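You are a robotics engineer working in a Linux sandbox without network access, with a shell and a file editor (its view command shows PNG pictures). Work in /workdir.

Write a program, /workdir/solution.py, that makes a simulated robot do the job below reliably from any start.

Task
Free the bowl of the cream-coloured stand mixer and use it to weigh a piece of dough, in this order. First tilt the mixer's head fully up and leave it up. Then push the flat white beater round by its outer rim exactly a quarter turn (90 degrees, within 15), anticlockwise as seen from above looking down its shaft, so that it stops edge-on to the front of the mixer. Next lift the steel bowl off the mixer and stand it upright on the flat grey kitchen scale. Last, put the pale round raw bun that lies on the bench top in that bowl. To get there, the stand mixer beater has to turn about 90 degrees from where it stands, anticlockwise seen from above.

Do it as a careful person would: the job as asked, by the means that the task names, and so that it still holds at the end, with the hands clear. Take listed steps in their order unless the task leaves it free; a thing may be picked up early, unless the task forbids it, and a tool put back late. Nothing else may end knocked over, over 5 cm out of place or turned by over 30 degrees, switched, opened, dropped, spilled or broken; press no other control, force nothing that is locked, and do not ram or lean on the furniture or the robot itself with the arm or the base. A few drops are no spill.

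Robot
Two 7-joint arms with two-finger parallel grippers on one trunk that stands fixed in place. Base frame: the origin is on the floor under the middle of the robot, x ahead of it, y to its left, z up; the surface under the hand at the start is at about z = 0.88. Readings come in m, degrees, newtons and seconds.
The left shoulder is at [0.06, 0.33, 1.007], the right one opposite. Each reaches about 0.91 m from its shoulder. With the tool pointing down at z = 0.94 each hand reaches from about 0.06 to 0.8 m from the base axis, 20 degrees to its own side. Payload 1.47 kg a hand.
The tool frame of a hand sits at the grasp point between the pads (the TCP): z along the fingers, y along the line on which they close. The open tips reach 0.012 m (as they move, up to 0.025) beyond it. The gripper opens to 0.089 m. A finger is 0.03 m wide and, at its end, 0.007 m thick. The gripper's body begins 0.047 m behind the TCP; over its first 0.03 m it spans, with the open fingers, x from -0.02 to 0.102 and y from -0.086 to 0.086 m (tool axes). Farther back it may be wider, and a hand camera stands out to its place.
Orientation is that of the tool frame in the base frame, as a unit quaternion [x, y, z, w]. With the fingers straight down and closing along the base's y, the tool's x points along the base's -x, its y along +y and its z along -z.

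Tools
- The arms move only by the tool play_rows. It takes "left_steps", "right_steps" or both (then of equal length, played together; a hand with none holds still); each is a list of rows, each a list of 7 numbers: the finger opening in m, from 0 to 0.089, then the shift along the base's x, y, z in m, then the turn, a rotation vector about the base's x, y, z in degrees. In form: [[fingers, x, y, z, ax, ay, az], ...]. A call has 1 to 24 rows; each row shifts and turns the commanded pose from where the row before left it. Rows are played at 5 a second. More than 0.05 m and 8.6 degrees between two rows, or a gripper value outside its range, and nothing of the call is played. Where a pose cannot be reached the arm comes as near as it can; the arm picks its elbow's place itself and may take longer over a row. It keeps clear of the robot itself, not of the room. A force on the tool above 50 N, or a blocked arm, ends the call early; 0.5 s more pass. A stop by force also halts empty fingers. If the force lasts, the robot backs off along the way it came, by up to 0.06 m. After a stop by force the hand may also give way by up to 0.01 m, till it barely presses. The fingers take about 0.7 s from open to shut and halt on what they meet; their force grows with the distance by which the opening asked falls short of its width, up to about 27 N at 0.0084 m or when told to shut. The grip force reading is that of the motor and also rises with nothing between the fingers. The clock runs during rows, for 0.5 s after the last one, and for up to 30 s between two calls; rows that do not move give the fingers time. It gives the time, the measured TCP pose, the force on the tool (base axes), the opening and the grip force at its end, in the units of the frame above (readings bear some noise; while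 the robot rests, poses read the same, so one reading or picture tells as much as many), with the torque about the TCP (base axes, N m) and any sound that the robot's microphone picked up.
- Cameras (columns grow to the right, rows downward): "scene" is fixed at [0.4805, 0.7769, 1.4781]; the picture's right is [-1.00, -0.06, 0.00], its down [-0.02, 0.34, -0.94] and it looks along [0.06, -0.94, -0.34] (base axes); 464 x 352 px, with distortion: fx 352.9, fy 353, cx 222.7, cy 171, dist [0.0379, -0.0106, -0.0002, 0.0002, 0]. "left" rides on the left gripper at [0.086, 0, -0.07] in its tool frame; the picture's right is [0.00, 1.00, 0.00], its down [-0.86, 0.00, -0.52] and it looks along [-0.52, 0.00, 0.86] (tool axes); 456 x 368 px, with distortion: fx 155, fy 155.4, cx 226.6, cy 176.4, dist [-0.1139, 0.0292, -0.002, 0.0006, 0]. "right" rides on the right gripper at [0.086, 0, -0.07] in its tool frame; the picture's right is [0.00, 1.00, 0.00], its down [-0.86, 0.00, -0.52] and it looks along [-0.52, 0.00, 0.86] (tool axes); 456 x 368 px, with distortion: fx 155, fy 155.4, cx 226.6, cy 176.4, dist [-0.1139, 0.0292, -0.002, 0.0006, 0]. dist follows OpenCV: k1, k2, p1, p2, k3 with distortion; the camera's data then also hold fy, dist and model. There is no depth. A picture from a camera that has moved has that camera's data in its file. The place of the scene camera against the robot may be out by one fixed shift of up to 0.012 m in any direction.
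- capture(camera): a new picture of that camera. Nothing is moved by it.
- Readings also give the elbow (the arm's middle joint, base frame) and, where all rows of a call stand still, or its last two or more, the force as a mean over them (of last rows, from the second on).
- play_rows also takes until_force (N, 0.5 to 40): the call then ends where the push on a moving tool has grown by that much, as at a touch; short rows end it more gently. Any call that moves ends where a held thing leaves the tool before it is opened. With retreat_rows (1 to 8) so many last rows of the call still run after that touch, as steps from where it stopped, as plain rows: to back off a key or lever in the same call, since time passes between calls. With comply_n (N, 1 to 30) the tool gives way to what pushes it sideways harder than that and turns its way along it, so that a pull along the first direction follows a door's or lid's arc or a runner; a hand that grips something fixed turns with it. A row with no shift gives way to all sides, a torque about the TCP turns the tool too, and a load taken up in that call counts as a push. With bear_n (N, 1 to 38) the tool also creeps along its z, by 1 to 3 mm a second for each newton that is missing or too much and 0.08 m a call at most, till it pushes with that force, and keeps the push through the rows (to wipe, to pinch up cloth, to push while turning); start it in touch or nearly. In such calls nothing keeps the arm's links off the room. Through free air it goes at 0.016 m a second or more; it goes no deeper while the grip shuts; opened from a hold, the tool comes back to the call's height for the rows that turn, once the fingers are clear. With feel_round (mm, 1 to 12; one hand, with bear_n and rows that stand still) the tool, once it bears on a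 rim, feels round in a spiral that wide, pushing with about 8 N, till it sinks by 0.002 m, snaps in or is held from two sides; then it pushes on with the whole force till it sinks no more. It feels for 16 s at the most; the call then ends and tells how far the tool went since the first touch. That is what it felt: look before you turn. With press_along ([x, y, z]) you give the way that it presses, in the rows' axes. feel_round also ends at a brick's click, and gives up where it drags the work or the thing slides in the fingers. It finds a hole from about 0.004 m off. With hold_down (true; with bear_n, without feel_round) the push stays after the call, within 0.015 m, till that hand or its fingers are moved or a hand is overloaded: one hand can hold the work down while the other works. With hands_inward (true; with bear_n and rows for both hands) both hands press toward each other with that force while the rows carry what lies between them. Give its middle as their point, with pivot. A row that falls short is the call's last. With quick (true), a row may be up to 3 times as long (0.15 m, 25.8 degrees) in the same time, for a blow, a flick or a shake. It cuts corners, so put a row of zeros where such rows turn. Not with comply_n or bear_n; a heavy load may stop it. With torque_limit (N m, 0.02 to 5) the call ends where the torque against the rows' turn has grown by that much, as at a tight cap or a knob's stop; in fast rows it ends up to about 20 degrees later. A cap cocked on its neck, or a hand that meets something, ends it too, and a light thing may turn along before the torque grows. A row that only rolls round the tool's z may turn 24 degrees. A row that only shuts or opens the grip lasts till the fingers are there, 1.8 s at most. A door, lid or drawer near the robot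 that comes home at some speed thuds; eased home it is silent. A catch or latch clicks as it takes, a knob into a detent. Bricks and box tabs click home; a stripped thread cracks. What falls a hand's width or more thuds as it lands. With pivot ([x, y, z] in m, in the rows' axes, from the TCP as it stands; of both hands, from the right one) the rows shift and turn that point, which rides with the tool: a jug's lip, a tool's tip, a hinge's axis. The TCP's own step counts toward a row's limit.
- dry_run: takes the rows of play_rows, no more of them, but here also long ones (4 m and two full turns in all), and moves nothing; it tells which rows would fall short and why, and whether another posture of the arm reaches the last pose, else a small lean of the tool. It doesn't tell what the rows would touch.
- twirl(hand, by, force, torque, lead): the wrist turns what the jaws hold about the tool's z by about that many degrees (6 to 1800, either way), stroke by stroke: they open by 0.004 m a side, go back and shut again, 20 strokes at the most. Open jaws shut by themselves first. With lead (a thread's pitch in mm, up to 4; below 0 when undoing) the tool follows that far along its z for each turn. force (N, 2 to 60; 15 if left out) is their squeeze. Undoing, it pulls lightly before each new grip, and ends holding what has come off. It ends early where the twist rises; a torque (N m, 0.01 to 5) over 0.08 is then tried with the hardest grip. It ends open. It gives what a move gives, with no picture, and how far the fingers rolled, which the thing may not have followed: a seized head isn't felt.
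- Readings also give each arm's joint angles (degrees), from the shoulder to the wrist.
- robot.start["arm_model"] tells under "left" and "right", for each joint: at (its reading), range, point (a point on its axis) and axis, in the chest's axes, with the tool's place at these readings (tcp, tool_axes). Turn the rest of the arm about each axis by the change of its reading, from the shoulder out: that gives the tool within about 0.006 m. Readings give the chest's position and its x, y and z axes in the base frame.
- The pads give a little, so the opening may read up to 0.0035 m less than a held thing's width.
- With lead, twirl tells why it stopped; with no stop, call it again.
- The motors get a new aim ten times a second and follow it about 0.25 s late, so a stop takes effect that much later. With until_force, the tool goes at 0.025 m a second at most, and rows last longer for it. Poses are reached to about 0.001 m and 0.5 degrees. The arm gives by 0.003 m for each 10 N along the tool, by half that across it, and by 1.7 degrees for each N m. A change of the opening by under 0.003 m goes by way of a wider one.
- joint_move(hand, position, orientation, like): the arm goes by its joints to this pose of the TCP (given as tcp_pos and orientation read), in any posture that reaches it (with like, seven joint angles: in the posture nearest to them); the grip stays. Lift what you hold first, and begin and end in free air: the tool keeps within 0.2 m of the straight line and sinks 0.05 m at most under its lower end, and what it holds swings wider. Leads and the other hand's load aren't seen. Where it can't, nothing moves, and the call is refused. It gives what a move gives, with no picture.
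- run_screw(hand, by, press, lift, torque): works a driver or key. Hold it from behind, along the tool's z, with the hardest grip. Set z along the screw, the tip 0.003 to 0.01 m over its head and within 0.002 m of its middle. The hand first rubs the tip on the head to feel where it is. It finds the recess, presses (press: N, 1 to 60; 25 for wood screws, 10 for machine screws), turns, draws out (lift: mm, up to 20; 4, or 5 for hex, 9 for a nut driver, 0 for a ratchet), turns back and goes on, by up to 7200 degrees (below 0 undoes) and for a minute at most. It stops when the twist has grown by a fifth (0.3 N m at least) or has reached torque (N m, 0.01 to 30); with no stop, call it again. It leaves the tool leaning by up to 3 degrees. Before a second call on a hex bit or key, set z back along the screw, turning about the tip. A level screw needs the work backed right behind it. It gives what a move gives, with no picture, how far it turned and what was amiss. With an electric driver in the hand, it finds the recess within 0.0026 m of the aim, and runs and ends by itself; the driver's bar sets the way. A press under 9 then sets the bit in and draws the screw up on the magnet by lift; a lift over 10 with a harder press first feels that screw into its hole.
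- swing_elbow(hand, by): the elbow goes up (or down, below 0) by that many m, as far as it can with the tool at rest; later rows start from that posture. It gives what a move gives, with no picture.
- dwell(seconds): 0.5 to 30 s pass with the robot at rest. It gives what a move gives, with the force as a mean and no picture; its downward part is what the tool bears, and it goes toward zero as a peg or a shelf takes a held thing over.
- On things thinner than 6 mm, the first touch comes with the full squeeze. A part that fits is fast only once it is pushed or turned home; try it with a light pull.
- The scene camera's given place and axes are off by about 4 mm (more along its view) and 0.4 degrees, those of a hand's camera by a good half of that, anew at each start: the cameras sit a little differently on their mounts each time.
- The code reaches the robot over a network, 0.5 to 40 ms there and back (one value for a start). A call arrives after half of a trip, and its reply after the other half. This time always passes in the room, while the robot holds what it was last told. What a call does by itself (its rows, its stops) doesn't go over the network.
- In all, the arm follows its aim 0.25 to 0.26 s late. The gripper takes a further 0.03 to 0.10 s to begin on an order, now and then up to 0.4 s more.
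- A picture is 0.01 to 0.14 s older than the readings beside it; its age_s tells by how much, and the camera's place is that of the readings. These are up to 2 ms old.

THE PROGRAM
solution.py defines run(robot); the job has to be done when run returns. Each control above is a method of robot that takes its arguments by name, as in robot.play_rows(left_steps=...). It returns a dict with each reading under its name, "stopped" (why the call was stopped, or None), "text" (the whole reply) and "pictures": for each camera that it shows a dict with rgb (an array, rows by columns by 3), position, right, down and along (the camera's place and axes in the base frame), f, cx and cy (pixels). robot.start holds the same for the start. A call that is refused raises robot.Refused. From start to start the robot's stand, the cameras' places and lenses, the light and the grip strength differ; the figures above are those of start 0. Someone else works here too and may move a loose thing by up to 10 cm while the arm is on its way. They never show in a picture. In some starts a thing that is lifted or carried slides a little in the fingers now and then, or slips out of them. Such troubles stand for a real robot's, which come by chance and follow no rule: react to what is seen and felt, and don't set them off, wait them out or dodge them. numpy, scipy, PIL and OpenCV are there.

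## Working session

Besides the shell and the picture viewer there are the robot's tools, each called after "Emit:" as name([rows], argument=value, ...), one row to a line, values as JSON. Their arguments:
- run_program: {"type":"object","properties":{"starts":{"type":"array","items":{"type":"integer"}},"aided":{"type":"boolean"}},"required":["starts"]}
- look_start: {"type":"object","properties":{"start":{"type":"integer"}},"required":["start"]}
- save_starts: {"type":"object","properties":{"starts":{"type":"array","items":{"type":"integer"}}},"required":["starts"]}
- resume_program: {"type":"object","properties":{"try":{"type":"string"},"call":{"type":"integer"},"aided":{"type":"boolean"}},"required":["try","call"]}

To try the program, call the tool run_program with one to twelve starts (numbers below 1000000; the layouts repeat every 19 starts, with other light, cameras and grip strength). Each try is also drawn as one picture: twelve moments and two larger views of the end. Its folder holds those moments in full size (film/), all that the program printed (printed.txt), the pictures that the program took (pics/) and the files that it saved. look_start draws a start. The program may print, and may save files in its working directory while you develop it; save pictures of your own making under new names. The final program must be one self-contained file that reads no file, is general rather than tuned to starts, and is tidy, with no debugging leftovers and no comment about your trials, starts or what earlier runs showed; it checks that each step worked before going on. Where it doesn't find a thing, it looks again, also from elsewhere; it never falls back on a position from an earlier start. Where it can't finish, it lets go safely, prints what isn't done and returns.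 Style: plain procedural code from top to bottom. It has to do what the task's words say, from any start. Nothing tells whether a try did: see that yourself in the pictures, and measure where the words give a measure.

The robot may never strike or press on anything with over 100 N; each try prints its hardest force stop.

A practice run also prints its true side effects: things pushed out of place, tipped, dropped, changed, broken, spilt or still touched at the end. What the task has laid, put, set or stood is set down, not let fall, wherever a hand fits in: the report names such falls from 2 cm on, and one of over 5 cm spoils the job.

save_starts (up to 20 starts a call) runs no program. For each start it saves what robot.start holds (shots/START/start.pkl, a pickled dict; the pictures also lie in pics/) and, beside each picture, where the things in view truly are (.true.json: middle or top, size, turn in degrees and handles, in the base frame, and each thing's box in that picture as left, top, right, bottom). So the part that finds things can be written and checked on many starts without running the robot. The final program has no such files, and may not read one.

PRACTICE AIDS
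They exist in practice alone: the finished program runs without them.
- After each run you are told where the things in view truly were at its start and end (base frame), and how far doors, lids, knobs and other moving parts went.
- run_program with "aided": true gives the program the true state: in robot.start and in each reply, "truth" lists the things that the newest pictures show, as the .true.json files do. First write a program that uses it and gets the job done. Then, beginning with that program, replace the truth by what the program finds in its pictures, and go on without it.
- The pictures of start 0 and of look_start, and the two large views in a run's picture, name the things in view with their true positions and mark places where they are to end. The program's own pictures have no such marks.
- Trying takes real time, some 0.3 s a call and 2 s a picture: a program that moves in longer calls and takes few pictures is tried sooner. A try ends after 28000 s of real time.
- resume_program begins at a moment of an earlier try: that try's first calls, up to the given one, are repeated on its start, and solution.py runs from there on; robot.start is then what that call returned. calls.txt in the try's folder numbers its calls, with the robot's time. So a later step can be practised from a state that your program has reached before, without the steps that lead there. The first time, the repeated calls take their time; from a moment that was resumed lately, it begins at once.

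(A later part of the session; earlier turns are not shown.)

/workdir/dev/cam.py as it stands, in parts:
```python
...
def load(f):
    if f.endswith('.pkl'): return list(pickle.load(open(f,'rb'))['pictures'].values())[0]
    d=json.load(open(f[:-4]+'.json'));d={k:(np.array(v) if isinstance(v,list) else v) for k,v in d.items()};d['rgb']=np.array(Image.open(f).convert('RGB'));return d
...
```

```bash
cd /workdir; ls; ls dev runs; cat dev/lib.py; cat dev/a1.py
```

```text
dev
m.png
m_left.png
m_right.png
m_scene.png
pics
runs
shots
solution.py
start0
summ.py
dev:
a1.py
cam.py
e1.py
e2.py
e3.py
e4.py
e5.py
e6.py
e7.py
kin.py
lib.py
mk.sh
mont.py
t1.py
t2.py

runs:
002_start0
003_start1
004_start1
005_start1
006_start1
007_start1
008_start1
009_start0
009_start8
import numpy as np, pickle, cv2
from scipy.spatial.transform import Rotation as Rot
np.set_printoptions(precision=4,suppress=True,linewidth=160)
ST={}
def rot(a,deg): 
    a=np.asarray(a,float); return Rot.from_rotvec(a/np.linalg.norm(a)*np.radians(deg)).as_matrix()
def ori(yaw,pitch,roll):
    return rot([0,0,1],yaw)@rot([0,1,0],90+pitch)@rot([0,0,1],roll)
def note(r):
    ST.update({k:v for k,v in r.items() if k!='pictures'}); return r
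def pose(h): return np.array(ST[h+'_tcp_pos']),Rot.from_quat(ST[h+'_orientation']).as_matrix()
CMD={}
def rows_to(h,ways,grip,step=0.04,astep=8):
    p,R=CMD.get(h) or pose(h);rows=[]
    pm,Rm=pose(h)
    if np.linalg.norm(p-pm)>.008 or Rot.from_matrix(R@Rm.T).magnitude()>.05:p,R=pm,Rm;print('resync')
    for p2,R2 in ways:
        if R2 is None:R2=R
        p2=np.asarray(p2,float)
        v=Rot.from_matrix(R2@R.T).as_rotvec(degrees=True)
        n=max(1,int(np.ceil(max(np.linalg.norm(p2-p)/step,np.linalg.norm(v)/astep))))
        rows+=[[float(grip),*map(float,(p2-p)/n),*map(float,v/n)]]*n
        p,R=p2,R2
    CMD[h]=(p,R)
    return rows
def show(tag,h):
    p,R=pose(h)
    print(tag,'t',ST['time'],'p',p,'z',R[:,2].round(3),'F',ST[h+'_ft_force'],'T',ST[h+'_torque'],'open',ST[h+'_opening'],ST[h+'_gripper_force'],'q',np.round(ST[h+'_joint angles']).astype(int).tolist(),'stop',ST['stopped'],[l for l in ST['text'].split('\n') if not l.startswith(('left','right','chest','time'))])
def go(robot,h,ways,grip,step=0.04,astep=8,tag='go',**kw):
    rows=rows_to(h,ways,grip,step,astep)+[[grip,0,0,0,0,0,0]]*kw.pop('rest',1)
    for i in range(0,len(rows),24):
        r=note(robot.play_rows(**{h+'_steps':rows[i:i+24]},**kw))
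        if r['stopped']:CMD.pop(h);break
    show(tag,h);return r
def fingers(robot,h,g,n=1):
    r=note(robot.play_rows(**{h+'_steps':[[g,0,0,0,0,0,0]]*n}));show('fingers',h);return r
def jmove(robot,h,p,R,like=None):
    kw={} if like is None else {'like':list(like)}
    r=note(robot.joint_move(hand=h,position=list(map(float,p)),orientation=Rot.from_matrix(R).as_quat().tolist(),**kw));CMD[h]=(np.array(p,float),R);show('jm',h);return r
def snap(robot,cam,name):
    r=robot.capture(camera=cam);note(r)
    pickle.dump(r,open(name+'.pkl','wb'));return r['pictures'][cam]
def truth(name):
    for t in ST.get('truth') or []:
        if t['name']==name:return t
    return {}
def tnow():
    print('   head',truth('stand mixer head').get('now'),'beater',truth('stand mixer beater').get('now'),'bowl',{k:v for k,v in truth('mixer bowl').items() if k in('centre','tilt','yaw','foot_top_z')})

def unit(v): return np.asarray(v,float)/np.linalg.norm(v)
DATA=[];LAST={}
def watch(tag):
    for t in ST.get('truth') or []:
        c=t.get('centre') or t.get('top')
        n=t['name']+('' if 'centre' in t else ' top')
        if t['name'] in('stand mixer head','stand mixer beater') or c is None: continue
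        if n in LAST and np.linalg.norm(np.array(c)-LAST[n]['c'])>.004: print('      MOVED',tag,ST['time'],n,LAST[n]['c'],'->',c,t.get('yaw'),t.get('tilt'))
        if n not in LAST or np.linalg.norm(np.array(c)-LAST[n]['c'])>.004: LAST[n]=dict(t,c=c)
        LAST[n].update(t)
_show=show
def show(tag,h):
    p,R=pose(h)
    print(tag,'t',ST['time'],'p',p.round(3),'F',ST[h+'_ft_force'],'T',ST[h+'_torque'],'op',ST[h+'_opening'],ST[h+'_gripper_force'],'q',np.round(ST[h+'_joint angles']).astype(int).tolist(),ST['stopped'] or '',{k:v for k,v in ST.items() if k in EXTRA})
    watch(tag)
EXTRA=set()
def note(r):
    for k in EXTRA: ST.pop(k,None)
    EXTRA.clear()
    for k in r:
        if k not in BASE and 'allow a turn' not in k: EXTRA.add(k)
    ST.update({k:v for k,v in r.items() if k!='pictures'}); return r
BASE={'stopped','text','time','chest position','chest axes','truth','pictures','arm_model','left','right','scene'}|{h+k for h in('left','right') for k in('_tcp_pos','_orientation','_ft_force','_torque','_opening','_gripper_force','_joint angles','_elbow')}
def snap(robot,cam,name):
    r=note(robot.capture(camera=cam));watch(name)
    DATA.append((name,r['pictures'][cam],r.get('truth'),{h:pose(h) for h in('left','right')}))
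    pickle.dump(DATA,open('data.pk','wb'));return r['pictures'][cam]
def from_cam(c,R): return np.array(c)-R@[.086,0,-.07]
def run(robot):
    note(robot.start);watch('start')
    for c in('left','right','scene'):DATA.append(('start_'+c,robot.start['pictures'][c],robot.start['truth'],None))
    L='left';Rr='right'
    try: jmove(robot,L,[.42,.26,1.28],ori(0,25,0),[85,-55,-30,130,-80,80,-105])
    except robot.Refused as e:
        print('REFUSED',e);go(robot,L,[([.42,.26,1.28],ori(0,25,0))],.089)
    snap(robot,L,'m0')
    go(robot,L,[([.44,.16,1.18],ori(0,25,0))],.089);snap(robot,L,'m1')
    H=truth('stand mixer head');piv=np.array(H['pivot']);h=np.array(H['handles'][0])
    R=ori(0,0,0);go(robot,L,[(from_cam(h+[-.17,0,-.05],R),R)],.089);snap(robot,L,'h0')
    R=ori(0,20,0);go(robot,L,[(from_cam(h+[-.17,0,.05],R),R)],.089);snap(robot,L,'h1')
    R=ori(0,5,-90);go(robot,L,[(h-.08*R[:,2],R)],.04);snap(robot,L,'h2')
    H=truth('stand mixer head');piv=np.array(H['pivot']);h=np.array(H['handles'][0])
    def A(th):
        R=ori(0,5-th*0.3,-90);return piv+rot([0,1,0],th)@(h-piv)-0.013*R[:,2],R
    go(robot,L,[A(0)],.04,step=.02,until_force=8);fingers(robot,L,0)
    go(robot,L,[A(t) for t in np.arange(2,47,2)],0,rest=0,tag='arc');tnow()
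    go(robot,L,[A(t) for t in np.arange(46.3,53,.3)],0,rest=0,until_force=5,tag='top');tnow()
    print(note(robot.dwell(seconds=.5))['left_ft_force'])
    fingers(robot,L,0.02,2);tnow()
    p,R=pose(L);go(robot,L,[(p-0.06*R[:,2],R)],.02,step=.02);tnow()
    Rh=rot([0,1,0],50);o=piv+Rh@(np.array([-.205,0,-.044]));a=Rh@[0,0,1];f=Rh@[-1,0,0];l=np.array([0,1.,0])
    tip=o-.124*a
    R0=ori(0,15,0);v0=(from_cam(tip+[-.16,.03,.08],R0),R0)
    R1=ori(0,0,0);v1=(from_cam(tip+[-.16,0,-.07],R1),R1)
    go(robot,L,[(p+[-.16,0,-.02],R)],.02)
    jmove(robot,L,*v0,[110,-50,-65,115,-110,55,-95]);fingers(robot,L,.089);snap(robot,L,'b0')
    go(robot,L,[v1],.089);snap(robot,L,'b1')
    u=ori(-6,-15,0)[:,2]
    def P(phi):
        c,s=np.cos(np.radians(phi)),np.sin(np.radians(phi))
        w=c*l+s*f;n=-s*l+c*f;m=unit(n-(n@u)*u)
        C=o-.088*a+.052*w
        y=-m;R=np.c_[np.cross(y,u),y,u]
        return C-m*.0115-u*.005,R
    p,R=P(-25)
    go(robot,L,[(p-.09*u+[0,0,.01],R)],0)
    go(robot,L,[(p,R)],0,step=.015,until_force=5)
    go(robot,L,[P(t) for t in np.linspace(-20,82,22)],0,step=.01,rest=2,tag='push');tnow()
    p,R=P(82)
    go(robot,L,[(p+[0,.015,0],R),(p+[-.1,.015,0],R)],0,step=.02);tnow()
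    go(robot,L,[v1],.089);snap(robot,L,'b2')
    go(robot,L,[v0],.089);snap(robot,L,'b3');tnow()
    c=np.array([h[0]+.096,h[1],1.071])
    R=ori(0,50,0)
    jmove(robot,L,from_cam(c+[-.22,0,.17],R),R,[105,-50,-55,105,-75,75,-125]);snap(robot,L,'w0')
    R=ori(0,65,0);go(robot,L,[(from_cam(c+[-.19,.1,.12],R),R)],.089);snap(robot,L,'w1')
    go(robot,Rr,[([.42,-.1,1.2],ori(0,90,0))],.089);snap(robot,Rr,'s0')
    go(robot,Rr,[([.42,-.24,1.17],ori(0,90,0))],.089);snap(robot,Rr,'s1')
    B=truth('mixer bowl');c=np.array(B['centre'])+[0,.018,0];c[2]=1.071
    g=c+[0,.096,-.025]
    go(robot,L,[(g+[-.015,0,.06],R)],.03);snap(robot,L,'w2')
    go(robot,L,[(g,R)],.03,step=.015,until_force=5)
    fingers(robot,L,0);fingers(robot,L,0,2);tnow()
    go(robot,L,[(g+[0,0,.03],R)],0,step=.005,rest=3,tag='lift');tnow()
    snap(robot,Rr,'s2')
    go(robot,L,[(g+[-.15,0,.03],R)],0,step=.015,rest=3,tag='out');tnow()
    snap(robot,Rr,'s3')
    def pan():
        t=truth('kitchen scale pan')
        return np.array(t['top']) if t else np.array(truth('kitchen scale')['centre'])+[.018,0,.009]
    t=pan()+[0,.096,.151-.025]
    go(robot,L,[(t+[0,0,.035],R)],0,step=.015,rest=3,tag='over');tnow()
    snap(robot,Rr,'s4')
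    t=pan()+[0,.096,.151-.025]
    go(robot,L,[(t+[0,0,.03],R)],0,step=.015,rest=3,tag='over2');tnow()
    go(robot,L,[(t+[0,0,-.01],R)],0,step=.002,rest=0,until_force=6,tag='down');tnow()
    fingers(robot,L,.03,3);tnow()
    p=pose(L)[0]
    go(robot,L,[(p+[-.02,0,.08],R),([.35,.33,1.23],R)],.03,step=.025);tnow()
    snap(robot,Rr,'s5');snap(robot,L,'s6')
    bc=np.array([t[0],t[1]-.096,1.049])
    R=ori(0,90,0);go(robot,Rr,[(from_cam(bc+[-.07,-.03,.24],R),R)],.089);snap(robot,Rr,'s7')
    b=np.array(truth('raw bun').get('centre') or LAST['raw bun']['c'])
    R=ori(-20,95,0)
    go(robot,Rr,[([b[0],b[1]-.02,1.13],R)],.089);snap(robot,Rr,'u0')
    b=np.array(truth('raw bun')['centre'])
    go(robot,Rr,[(b+[0,0,.08],R)],.089,step=.025);snap(robot,Rr,'u1')
    b=np.array(truth('raw bun')['centre'])
    go(robot,Rr,[(b+[0,0,.06],R),(b+[0,0,.002],R)],.089,step=.015,until_force=5);snap(robot,Rr,'u2')
    fingers(robot,Rr,.054,3)
    go(robot,Rr,[(b+[0,0,.03],R)],.054,step=.015,rest=3,tag='blift');snap(robot,Rr,'u3')
    go(robot,Rr,[([b[0],b[1],1.1],R)],.054,step=.025,rest=3,tag='bup')
    R=ori(-35,95,0)
    go(robot,Rr,[([bc[0],bc[1],1.1],R)],.054,step=.025,rest=3,tag='bover');snap(robot,Rr,'u4')
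    R=ori(-35,105,0)
    go(robot,Rr,[([bc[0],bc[1],1.02],R),([bc[0],bc[1],.934],R)],.054,step=.01,rest=3,until_force=3,tag='bdown');snap(robot,Rr,'u5');tnow()
    fingers(robot,Rr,.077,3)
    go(robot,Rr,[([bc[0],bc[1],1.02],R),([bc[0],bc[1],1.1],ori(-35,95,0))],.077,step=.015)
    R=ori(0,90,0);go(robot,Rr,[(from_cam(bc+[-.05,-.02,.2],R),R)],.089);snap(robot,Rr,'u6');tnow()
```

```bash
cd /workdir; cat dev/kin.py dev/t2.py dev/cam.py dev/mont.py dev/mk.sh; nproc; free -g; python3 -c "import cv2,scipy,numpy;print(cv2.__version__,scipy.__version__,numpy.__version__)"
```

```text
import numpy as np, pickle
from scipy.spatial.transform import Rotation as Rot
from scipy.optimize import least_squares
S=pickle.load(open('/workdir/shots/0/start.pkl','rb'))
M=S['arm_model']; CH=np.array(S['chest position'])
def rot(a,t):
    a=np.asarray(a,float);a=a/np.linalg.norm(a);K=np.array([[0,-a[2],a[1]],[a[2],0,-a[0]],[-a[1],a[0],0]])
    return np.eye(3)+np.sin(t)*K+(1-np.cos(t))*K@K
def fk(h,q,pts=False):
    m=M[h];R=np.eye(3);t=np.zeros(3);P=[]
    for i in range(7):
        p=np.array(m['point'][i]);P.append(R@p+t+CH)
        r=rot(m['axis'][i],np.radians(q[i]-m['at'][i]))
        t=R@(p-r@p)+t;R=R@r
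    out=(R@np.array(m['tcp'])+t+CH,R@np.array(m['tool_axes']).T)
    return out+(P,) if pts else out
def ik(h,p,R,q0,w=1e-4):
    rg=np.array(M[h]['range']);q0=np.clip(q0,rg[:,0]+2.01,rg[:,1]-2.01)
    def f(q):
        a,b=fk(h,q);return np.r_[a-p,0.2*Rot.from_matrix(b@R.T).as_rotvec(),w*np.radians(q-q0)]
    s=least_squares(f,q0,bounds=(rg[:,0]+2,rg[:,1]-2),max_nfev=80)
    return s.x,np.linalg.norm(s.fun[:3]),np.degrees(np.linalg.norm(s.fun[3:6])/0.2)
def ori(yaw,pitch,roll):
    # fingers point along yaw, pitch down; roll 0: camera below, 180: camera above
    z=np.array([np.cos(np.radians(pitch))*np.cos(np.radians(yaw)),np.cos(np.radians(pitch))*np.sin(np.radians(yaw)),-np.sin(np.radians(pitch))])
    y=np.array([-np.sin(np.radians(yaw)),np.cos(np.radians(yaw)),0]);x=np.cross(y,z)
    return np.c_[x,y,z]@rot([0,0,1],np.radians(roll))
from kin import *
import sys
np.set_printoptions(precision=3,suppress=True,linewidth=160)
def many(h,p,R,n=8,seed=0):
    rs=np.random.RandomState(seed);q=np.array(M[h]['at']);out=[]
    for k in range(n):
        r=ik(h,np.array(p),R,q+rs.randn(7)*45*(k>0))
        if r[1]<.002 and r[2]<1: out.append(r[0])
    return out
if __name__=='__main__':
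  for pitch in (30,45,60):
    for p in ([.8,.238,1.05],[.8,.238,1.13]):
        print(pitch,p)
        for q in many('left',p,ori(0,pitch,0),6): print('   ',q.round().astype(int).tolist(),'elbow',fk('left',q,1)[2][3],'wrist',fk('left',q,1)[2][5])
  for pitch in (20,35):
    for p in ([.8,.042,1.05],):
        print('R',pitch,p)
        for q in many('right',p,ori(0,pitch,0),8): print('   ',q.round().astype(int).tolist(),'elbow',fk('right',q,1)[2][3],'wrist',fk('right',q,1)[2][5])
import numpy as np,cv2,pickle,json
from PIL import Image,ImageDraw
from lib import rot,ori
def load(f):
    if f.endswith('.pkl'): return list(pickle.load(open(f,'rb'))['pictures'].values())[0]
    d=json.load(open(f[:-4]+'.json'));d={k:(np.array(v) if isinstance(v,list) else v) for k,v in d.items()};d['rgb']=np.array(Image.open(f).convert('RGB'));return d
def project(c,P):
    P=np.asarray(P,float);d=P-c['position'];z=d@c['along'];x=d@c['right']/z;y=d@c['down']/z
    k1,k2,p1,p2,k3=c['dist'];r2=x*x+y*y;k=1+k1*r2+k2*r2**2+k3*r2**3
    u=c['f']*(x*k+2*p1*x*y+p2*(r2+2*x*x))+c['cx'];v=c['fy']*(y*k+p1*(r2+2*y*y)+2*p2*x*y)+c['cy']
    return np.stack([np.where(z>0,u,-1e3),v],-1)
def rect(c,o,a,b,ra,rb,res=.0005,grid=.01):
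    A=np.arange(*ra,res);B=np.arange(*rb,res)
    P=np.array(o)+A[None,:,None]*np.array(a)+B[:,None,None]*np.array(b)
    uv=project(c,P).astype(np.float32);im=cv2.remap(c['rgb'],uv[...,0],uv[...,1],cv2.INTER_CUBIC).copy()
    if grid:
        for x in np.arange(np.ceil(ra[0]/grid-1e-6),ra[1]/grid):
            for y in np.arange(np.ceil(rb[0]/grid-1e-6),rb[1]/grid):
                cv2.circle(im,(int(round((x*grid-ra[0])/res)),int(round((y*grid-rb[0])/res))),2 if (x%5==0 and y%5==0) else 1,(255,0,0) if (x==0 or y==0) else (0,255,255),-1)
    return im
import sys,pickle,glob,numpy as np
from PIL import Image,ImageDraw
out=sys.argv[1];sc=float(sys.argv[2]);nc=int(sys.argv[3]);fs=sys.argv[4:]
ims=[]
for f in fs:
    if f.endswith('.pkl'):
        r=pickle.load(open(f,'rb'));im=Image.fromarray(list(r['pictures'].values())[0]['rgb'])
    else: im=Image.open(f).convert('RGB')
    im=im.resize((int(im.width*sc),int(im.height*sc)),Image.LANCZOS);ImageDraw.Draw(im).text((3,3),f[-34:],fill=(0,255,0));ims.append(im)
w=max(i.width for i in ims);h=max(i.height for i in ims)
W=Image.new('RGB',(w*nc,h*((len(ims)+nc-1)//nc)))
for i,im in enumerate(ims):W.paste(im,((i%nc)*w,(i//nc)*h))
W.save(out)
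#!/bin/sh
cat /workdir/dev/lib.py /workdir/dev/$1.py > /workdir/solution.py
2
               total        used        free      shared  buff/cache   available
Mem:               3           0           3           0           0           3
Swap:              0           0           0
4.12.0 1.16.1 2.3.5
```

```bash
cd /workdir; cat > dev/dm.py <<'EOF'
import sys,pickle,numpy as np
from PIL import Image,ImageDraw
out=sys.argv[1];sc=float(sys.argv[2]);nc=int(sys.argv[3]);names=sys.argv[4].split(',');fs=sys.argv[5:]
ims=[]
for f in fs:
    D=pickle.load(open(f if f.endswith('.pk') else f+'/data.pk','rb'))
    for d in D:
        if d[0] in names or names==['all']:
            im=Image.fromarray(d[1]['rgb'])
            im=im.resize((int(im.width*sc),int(im.height*sc)),Image.LANCZOS);ImageDraw.Draw(im).text((3,3),f[-22:]+' '+d[0],fill=(0,255,0));ims.append(im)
w=max(i.width for i in ims);h=max(i.height for i in ims)
W=Image.new('RGB',(w*nc,h*((len(ims)+nc-1)//nc)))
for i,im in enumerate(ims):W.paste(im,((i%nc)*w,(i//nc)*h))
W.save(out)
EOF
python3 dev/dm.py m.png 0.8 5 all runs/009_start0; cat runs/009_start0/printed.txt | cut -c1-260; cat shots/0/pics/*scene*.true.json | head -c 6000
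```

```text
jm t 4.4 p [0.42 0.26 1.28] F [0.2, -0.8, 0.1] T [0.01, 0.0, 0.01] op 0.0889 0.0 q [-16, -38, 16, 107, -170, -44, 0]  {}
go t 6.0 p [0.438 0.16  1.179] F [-0.3, -0.3, 0.6] T [0.0, -0.04, -0.03] op 0.0889 0.0 q [-34, -48, 39, 121, -150, -34, -2]  {}
go t 7.5 p [0.553 0.14  1.205] F [0.1, -0.6, -0.9] T [-0.02, -0.03, -0.01] op 0.0889 0.1 q [-42, -42, 53, 124, -146, 5, -2]  {}
go t 8.8 p [0.579 0.139 1.275] F [-0.6, 0.1, 1.3] T [-0.04, 0.01, -0.03] op 0.0889 0.0 q [-76, -36, 64, 85, -141, -39, -6]  {}
go t 11.9 p [0.573 0.14  1.175] F [0.3, 0.0, 0.4] T [-0.02, -0.01, 0.01] op 0.0395 0.1 q [-21, -24, 39, 128, -125, 16, 53]  {}
go t 15.3 p [0.641 0.139 1.17 ] F [0.3, 0.6, 0.7] T [0.02, 0.0, 0.0] op 0.0395 0.1 q [-22, -8, 41, 118, -128, 23, 48]  {}
fingers t 16.4 p [0.641 0.14  1.169] F [0.2, 1.0, -0.2] T [-0.09, 0.03, -0.31] op 0.011 27.4 q [-22, -8, 41, 118, -129, 23, 48]  {'left_mean force': [-0.31, -0.24, -0.27], 'right_mean force': [-0.17, 0.1, -0.06]}
arc t 21.6 p [0.773 0.14  1.363] F [-3.4, 0.3, -3.5] T [0.75, 0.18, -0.25] op 0.011 26.8 q [-18, 22, 45, 73, -122, 25, 14]  {}
      MOVED arc 21.6 stand mixer speed dial [0.905, 0.067, 1.168] -> [0.959, 0.067, 1.187] None None
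   head 45.1 beater 0.0 bowl {'centre': [0.75, 0.122, 0.996], 'yaw': -90.0, 'tilt': 0, 'foot_top_z': [0.92, 1.071]}
top t 23.8 p [0.784 0.14  1.369] F [2.7, -0.1, -3.8] T [0.43, 0.12, -0.03] op 0.011 26.8 q [-16, 25, 45, 69, -123, 25, 12] stopped in row 9 (left hand): the force on the tool changed by as much as was asked; the commanded pose now lies on the row's line, as fa
   head 47.4 beater 0.0 bowl {'centre': [0.75, 0.122, 0.996], 'yaw': -90.0, 'tilt': 0, 'foot_top_z': [0.92, 1.071]}
[4.8, -0.5, -4.0]
fingers t 27.1 p [0.784 0.14  1.369] F [-0.4, -0.4, -1.0] T [0.01, 0.0, 0.03] op 0.0205 0.0 q [-16, 25, 45, 69, -123, 25, 12]  {'left_mean force': [-0.06, 0.11, -0.94], 'right_mean force': [0.11, 0.07, -0.16]}
   head 47.5 beater 0.0 bowl {'centre': [0.75, 0.122, 0.996], 'yaw': -90.0, 'tilt': 0, 'foot_top_z': [0.92, 1.071]}
go t 28.6 p [0.722 0.141 1.361] F [0.1, -0.5, -1.0] T [-0.02, -0.04, 0.01] op 0.0205 0.0 q [-23, 9, 44, 86, -125, 24, 28]  {}
   head 47.5 beater 0.0 bowl {'centre': [0.75, 0.122, 0.996], 'yaw': -90.0, 'tilt': 0, 'foot_top_z': [0.92, 1.071]}
go t 30.1 p [0.621 0.142 1.352] F [0.0, -0.6, -0.1] T [0.02, 0.01, 0.0] op 0.0205 0.0 q [-25, -16, 38, 105, -124, 17, 43]  {}
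jm t 33.8 p [0.625 0.17  1.306] F [0.2, -0.2, -0.3] T [0.01, -0.01, -0.02] op 0.0205 0.0 q [104, -40, -56, 109, -100, 56, -108]  {}
fingers t 35.3 p [0.625 0.17  1.306] F [0.4, 0.1, -1.0] T [0.03, 0.0, 0.02] op 0.0889 0.1 q [104, -40, -56, 109, -100, 55, -108]  {'left_mean force': [-0.01, 0.01, 0.05], 'right_mean force': [0.06, 0.11, 0.04]}
go t 36.8 p [0.604 0.141 1.176] F [-0.1, -0.1, -0.1] T [-0.02, -0.03, 0.0] op 0.0889 0.3 q [100, -37, -62, 133, -136, 59, -68]  {}
go t 40.5 p [0.646 0.193 1.142] F [-0.5, 0.5, 0.4] T [0.0, 0.02, 0.05] op 0.0 21.7 q [105, -48, -80, 135, -176, 61, 61]  {}
go t 43.0 p [0.685 0.188 1.149] F [0.0, -0.1, 0.6] T [0.02, 0.02, 0.01] op 0.0 22.2 q [112, -44, -87, 126, -176, 58, 64] stopped in row 4 (left hand): the force on the tool changed by as much as was asked; the commanded pose now lies on the row's line, as far 
      MOVED go 43.0 stand mixer speed dial [0.959, 0.067, 1.187] -> [0.963, 0.067, 1.187] None None
push t 49.6 p [0.686 0.159 1.222] F [0.4, 0.4, -0.1] T [0.03, 0.01, 0.0] op 0.0 21.9 q [108, 12, -94, 115, -163, 39, 2]  {'left_mean force': [0.24, 0.1, 0.03], 'right_mean force': [0.09, -0.05, -0.08]}
   head 50.0 beater -55.0 bowl {'centre': [0.75, 0.122, 0.996], 'yaw': -90.0, 'tilt': 0, 'foot_top_z': [0.92, 1.071]}
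go t 51.6 p [0.586 0.174 1.221] F [0.8, 0.2, -0.6] T [0.0, -0.01, 0.0] op 0.0 21.6 q [137, 36, -125, 132, -166, 33, 22]  {}
   head 50.0 beater -55.0 bowl {'centre': [0.75, 0.122, 0.996], 'yaw': -90.0, 'tilt': 0, 'foot_top_z': [0.92, 1.071]}
go t 52.9 p [0.605 0.139 1.177] F [0.0, 0.0, -0.3] T [-0.02, 0.02, -0.04] op 0.0888 0.0 q [123, 39, -112, 119, -153, 10, 9]  {}
go t 54.4 p [0.626 0.169 1.306] F [0.9, 0.5, -0.1] T [0.01, 0.02, 0.01] op 0.0888 0.0 q [95, 27, -103, 77, -152, -32, 0]  {}
   head 50.0 beater -55.0 bowl {'centre': [0.75, 0.122, 0.996], 'yaw': -90.0, 'tilt': 0, 'foot_top_z': [0.92, 1.071]}
jm t 57.6 p [0.641 0.14  1.242] F [0.0, 0.8, -0.9] T [0.01, -0.01, -0.02] op 0.0888 0.0 q [133, -34, -77, 82, -64, 76, -131]  {}
go t 59.2 p [0.667 0.239 1.163] F [-0.6, 0.0, -0.7] T [-0.01, 0.01, 0.0] op 0.0888 0.1 q [130, -42, -82, 79, -58, 83, -143]  {}
go t 61.4 p [ 0.42  -0.099  1.2  ] F [-0.4, 0.2, 0.3] T [0.01, -0.01, 0.0] op 0.0887 0.1 q [67, -5, -32, 82, -3, 102, -145]  {}
go t 63.1 p [ 0.418 -0.241  1.17 ] F [-0.7, 0.4, -0.5] T [0.02, 0.0, -0.05] op 0.0887 0.0 q [63, -24, -36, 101, -14, 98, -152]  {}
go t 64.5 p [0.735 0.234 1.104] F [0.6, 0.6, -0.5] T [0.0, 0.02, 0.05] op 0.0294 0.0 q [144, -49, -95, 70, -64, 79, -145]  {}
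go t 67.6 p [0.749 0.236 1.046] F [0.1, 0.1, -0.5] T [-0.01, 0.0, -0.02] op 0.0294 0.0 q [143, -53, -97, 75, -68, 73, -142]  {}
fingers t 68.8 p [0.749 0.236 1.046] F [-2.4, 0.4, -0.1] T [0.0, -0.02, -0.15] op 0.0069 26.6 q [142, -53, -97, 75, -68, 73, -142]  {'left_mean force': [-0.84, -0.42, 0.14], 'right_mean force': [0.1, -0.04, 0.03]}
fingers t 69.7 p [0.749 0.236 1.046] F [-1.6, -0.7, -0.9] T [0.0, 0.0, -0.17] op 0.0069 26.9 q [142, -53, -97, 75, -68, 73, -142]  {'left_mean force': [-1.47, -0.62, 0.22], 'right_mean force': [0.01, -0.38, 0.22]}
   head 50.0 beater -55.0 bowl {'centre': [0.752, 0.121, 0.996], 'yaw': -89.0, 'tilt': 0, 'foot_top_z': [0.92, 1.071]}
lift t 72.2 p [0.75  0.237 1.076] F [0.4, 0.7, -5.6] T [0.56, 0.02, 0.0] op 0.0069 26.6 q [145, -52, -97, 70, -66, 77, -144]  {'left_mean force': [-0.01, 0.09, -5.89], 'right_mean force': [0.18, 0.13, 0.28]}
      MOVED lift 72.2 mixer bowl [0.75, 0.122, 0.996] -> [0.753, 0.123, 1.024] -89.0 1
   head 50.0 beater -55.0 bowl {'centre': [0.753, 0.123, 1.024], 'yaw': -89.0, 'tilt': 1, 'foot_top_z': [0.948, 1.1]}
out t 75.5 p [0.599 0.237 1.076] F [0.2, 0.1, -6.2] T [0.57, 0.02, 0.02] op 0.0069 26.9 q [109, -46, -71, 109, -62, 73, -132]  {'left_mean force': [-0.16, 0.16, -5.86], 'right_mean force': [-0.27, 0.15, 0.26]}
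      MOVED out 75.5 mixer bowl [0.753, 0.123, 1.024] -> [0.603, 0.123, 1.023] -89.0 1
   head 50.0 beater -55.0 bowl {'centre': [0.603, 0.123, 1.023], 'yaw': -89.0, 'tilt': 1, 'foot_top_z': [0.946, 1.1]}
over t 79.2 p [0.461 0.107 1.058] F [0.0, 0.1, -6.7] T [0.6, -0.01, -0.02] op 0.0074 26.6 q [108, -41, -54, 125, -56, 74, -109]  {'left_mean force': [-0.31, -0.27, -5.8], 'right_mean force': [-0.24, 0.0, -0.06]}
      MOVED over 79.2 mixer bowl [0.603, 0.123, 1.023] -> [0.464, -0.007, 1.006] -89.0 1
      MOVED over 79.2 mixer bowl top [0.602, 0.143, 0.955] -> [0.463, 0.013, 0.937] -89.0 None
   head 50.0 beater -55.0 bowl {'centre': [0.464, -0.007, 1.006], 'yaw': -89.0, 'tilt': 1, 'foot_top_z': [0.929, 1.083]}
over2 t 80.6 p [0.46  0.107 1.054] F [0.2, -0.4, -6.0] T [0.57, 0.04, 0.01] op 0.0074 26.5 q [108, -41, -55, 126, -57, 73, -109]  {'left_mean force': [0.14, 0.37, -6.08], 'right_mean force': [0.14, 0.1, 0.12]}
      MOVED over2 80.6 mixer bowl [0.464, -0.007, 1.006] -> [0.463, -0.007, 1.001] -89.0 1
      MOVED over2 80.6 mixer bowl top [0.463, 0.013, 0.937] -> [0.462, 0.012, 0.932] -89.0 None
   head 50.0 beater -55.0 bowl {'centre': [0.463, -0.007, 1.001], 'yaw': -89.0, 'tilt': 1, 'foot_top_z': [0.924, 1.078]}
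down t 84.9 p [0.459 0.106 1.024] F [-0.2, 0.5, -4.2] T [0.47, -0.06, 0.01] op 0.0066 26.8 q [108, -42, -57, 130, -59, 69, -107] stopped in row 19 (left hand): the force on the tool changed by as much as was asked; the commanded pose now lies on the row's line
      MOVED down 84.9 mixer bowl [0.463, -0.007, 1.001] -> [0.463, -0.008, 0.973] -88.0 0
      MOVED down 84.9 mixer bowl top [0.462, 0.012, 0.932] -> [0.462, 0.01, 0.904] -88.0 None
   head 50.0 beater -55.0 bowl {'centre': [0.463, -0.008, 0.973], 'yaw': -88.0, 'tilt': 0, 'foot_top_z': [0.898, 1.048]}
fingers t 86.4 p [0.459 0.106 1.024] F [0.2, -0.2, 0.1] T [0.01, 0.01, 0.01] op 0.0297 0.1 q [108, -42, -57, 130, -59, 69, -107]  {'left_mean force': [0.13, 0.05, -0.72], 'right_mean force': [-0.08, -0.04, -0.09]}
   head 50.0 beater -55.0 bowl {'centre': [0.463, -0.009, 0.973], 'yaw': -89.0, 'tilt': 0, 'foot_top_z': [0.898, 1.048]}
go t 90.2 p [0.35  0.33  1.231] F [-0.1, 0.7, 0.1] T [0.03, -0.04, 0.02] op 0.0297 0.1 q [87, -66, -21, 114, -49, 113, -130]  {}
   head 50.0 beater -55.0 bowl {'centre': [0.463, -0.009, 0.973], 'yaw': -89.0, 'tilt': 0, 'foot_top_z': [0.898, 1.048]}
go t 92.1 p [ 0.473 -0.02   1.219] F [0.6, 0.0, -0.2] T [-0.01, -0.02, -0.03] op 0.0887 0.0 q [56, 24, -35, 45, 15, 114, -150]  {}
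go t 94.0 p [ 0.446 -0.221  1.129] F [0.7, 0.4, 0.1] T [-0.04, -0.05, 0.0] op 0.0887 0.0 q [63, -14, -41, 100, -6, 94, -138]  {}
go t 96.0 p [ 0.448 -0.2    0.985] F [-0.2, 0.3, 0.2] T [-0.03, 0.02, 0.02] op 0.0887 0.2 q [61, -12, -41, 123, -5, 70, -138]  {}
go t 99.8 p [ 0.448 -0.201  0.907] F [-0.2, -0.3, 1.1] T [-0.01, 0.02, 0.0] op 0.0887 0.0 q [61, -6, -43, 132, -1, 57, -142]  {}
fingers t 101.3 p [ 0.448 -0.201  0.907] F [0.7, 0.4, 1.1] T [0.01, 0.01, 0.01] op 0.0551 3.0 q [61, -6, -43, 131, -1, 57, -142]  {'left_mean force': [-0.14, 0.16, 0.11], 'right_mean force': [0.08, 0.35, 1.15]}
blift t 102.9 p [ 0.449 -0.202  0.935] F [0.3, -0.1, -0.5] T [-0.04, 0.01, 0.02] op 0.0548 1.8 q [64, -9, -45, 129, -4, 62, -139]  {'left_mean force': [0.25, -0.07, -0.12], 'right_mean force': [-0.05, 0.2, -0.48]}
      MOVED blift 102.9 raw bun [0.45, -0.2, 0.904] -> [0.45, -0.202, 0.93] None None
bup t 105.4 p [ 0.447 -0.201  1.1  ] F [0.5, -0.4, -0.7] T [0.02, -0.01, 0.01] op 0.0542 1.4 q [62, -13, -40, 105, -5, 89, -136]  {'left_mean force': [-0.02, -0.24, 0.25], 'right_mean force': [-0.25, 0.09, -0.1]}
      MOVED bup 105.4 raw bun [0.45, -0.202, 0.93] -> [0.448, -0.201, 1.094] None None
bover t 108.3 p [0.456 0.01  1.101] F [0.0, 0.1, 0.0] T [0.0, -0.02, 0.01] op 0.0542 1.2 q [69, 13, -36, 81, 12, 90, -112]  {'left_mean force': [-0.06, 0.18, 0.21], 'right_mean force': [0.1, -0.06, -0.38]}
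      MOVED bover 108.3 raw bun [0.448, -0.201, 1.094] -> [0.458, 0.009, 1.095] None None
bdown t 116.1 p [0.456 0.009 0.934] F [-0.5, 0.2, 0.7] T [-0.05, -0.02, 0.01] op 0.0542 1.6 q [65, 18, -34, 103, 25, 70, -124]  {'left_mean force': [-0.09, -0.04, -0.13], 'right_mean force': [-0.41, 0.21, 0.48]}
      MOVED bdown 116.1 raw bun [0.458, 0.009, 1.095] -> [0.457, 0.009, 0.929] None None
   head 50.0 beater -55.0 bowl {'centre': [0.463, -0.009, 0.973], 'yaw': -89.0, 'tilt': 0, 'foot_top_z': [0.898, 1.048]}
fingers t 117.4 p [0.456 0.009 0.934] F [0.4, 0.0, -0.1] T [0.0, 0.0, 0.0] op 0.0766 0.1 q [65, 18, -34, 102, 25, 71, -124]  {'left_mean force': [0.15, 0.05, -0.23], 'right_mean force': [0.39, 0.25, 0.18]}
      MOVED fingers 117.4 raw bun [0.457, 0.009, 0.929] -> [0.453, 0.009, 0.928] None None
go t 120.5 p [0.457 0.01  1.101] F [0.4, -0.1, 0.6] T [0.01, 0.01, 0.05] op 0.0766 0.1 q [66, 13, -32, 81, 11, 90, -111]  {}
go t 122.3 p [ 0.492 -0.011  1.179] F [0.5, 0.4, -0.6] T [0.0, 0.01, -0.02] op 0.0883 0.1 q [58, 22, -33, 55, 12, 105, -150]  {}
   head 50.0 beater -55.0 bowl {'centre': [0.462, -0.01, 0.973], 'yaw': -89.0, 'tilt': 0, 'foot_top_z': [0.898, 1.048]}
{"time_s": 0.0, "things": [{"name": "stand mixer head", "centre": [0.831, 0.14, 1.166], "handles": [[0.654, 0.14, 1.168]], "moves": "turns", "axis": [0.0, 1.0, 0.0], "pivot": [0.955, 0.14, 1.112], "now": -0.0, "shut_open": [0.0, 50.0], "box": [-21, 167, 163, 253]}, {"name": "stand mixer beater", "centre": [0.75, 0.14, 1.011], "moves": "turns", "axis": [0.0, 0.0, 1.0], "pivot": [0.75, 0.14, 1.068], "now": 0.0, "shut_open": [0.0, 180.0], "box": [106, 248, 129, 276]}, {"name": "mixer bowl", "centre": [0.75, 0.122, 0.996], "size": [0.237, 0.2, 0.15], "yaw": -90.0, "tilt": 0, "foot_top_z": [0.92, 1.071], "handles":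 [[0.75, 0.01, 1.02]], "box": [64, 227, 164, 320]}, {"name": "kitchen scale pan", "top": [0.458, 0.01, 0.898], "size": [0.146, 0.14], "yaw": -90.0}, {"name": "raw bun", "centre": [0.45, -0.2, 0.904], "corners": [[0.486, -0.2, 0.898], [0.45, -0.164, 0.898], [0.415, -0.2, 0.897], [0.45, -0.236, 0.898]], "top_z": 0.929, "box": [240, 229, 264, 249]}, {"name": "microwave power dial", "centre": [0.695, 0.392, 1.074], "handles": [[0.695, 0.392, 1.074]], "moves": "turns", "axis": [1.0, 0.0, 0.0], "pivot": [0.709, 0.392, 1.074], "now": 180.0, "shut_open": [0.0, 180.0], "box": [77, 325, 108, 356]}, {"name": "tea towel", "centre": [0.511, 0.51, 0.881], "corners": [[0.687, 0.377, 0.881], [0.69, 0.64, 0.881], [0.327, 0.649, 0.881], [0.325, 0.386, 0.881]], "top_z": 0.883, "own_corners": [[0.327, 0.649, 0.881], [0.325, 0.386, 0.881], [0.687, 0.377, 0.881], [0.69, 0.64, 0.881]], "lies_open": 1.0}, {"name": "kitchen scale tare button", "centre": [0.354, -0.045, 0.899], "handles": [[0.354, -0.045, 0.901]], "moves": "slides", "axis": [0.0, 0.0, -1.0], "now": -0.0, "shut_open": [0.0, 0.002], "box": [285, 268, 292, 272]}, {"name": "kitchen cleaner bottle trigger", "centre": [0.366, 0.758, 1.105], "handles": [[0.362, 0.763, 1.1]], "moves": "turns", "axis": [-0.77, -0.64, 0.0], "pivot": [0.369, 0.755, 1.128], "now": -0.0, "shut_open": [0.0, 20.0]}]}
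```

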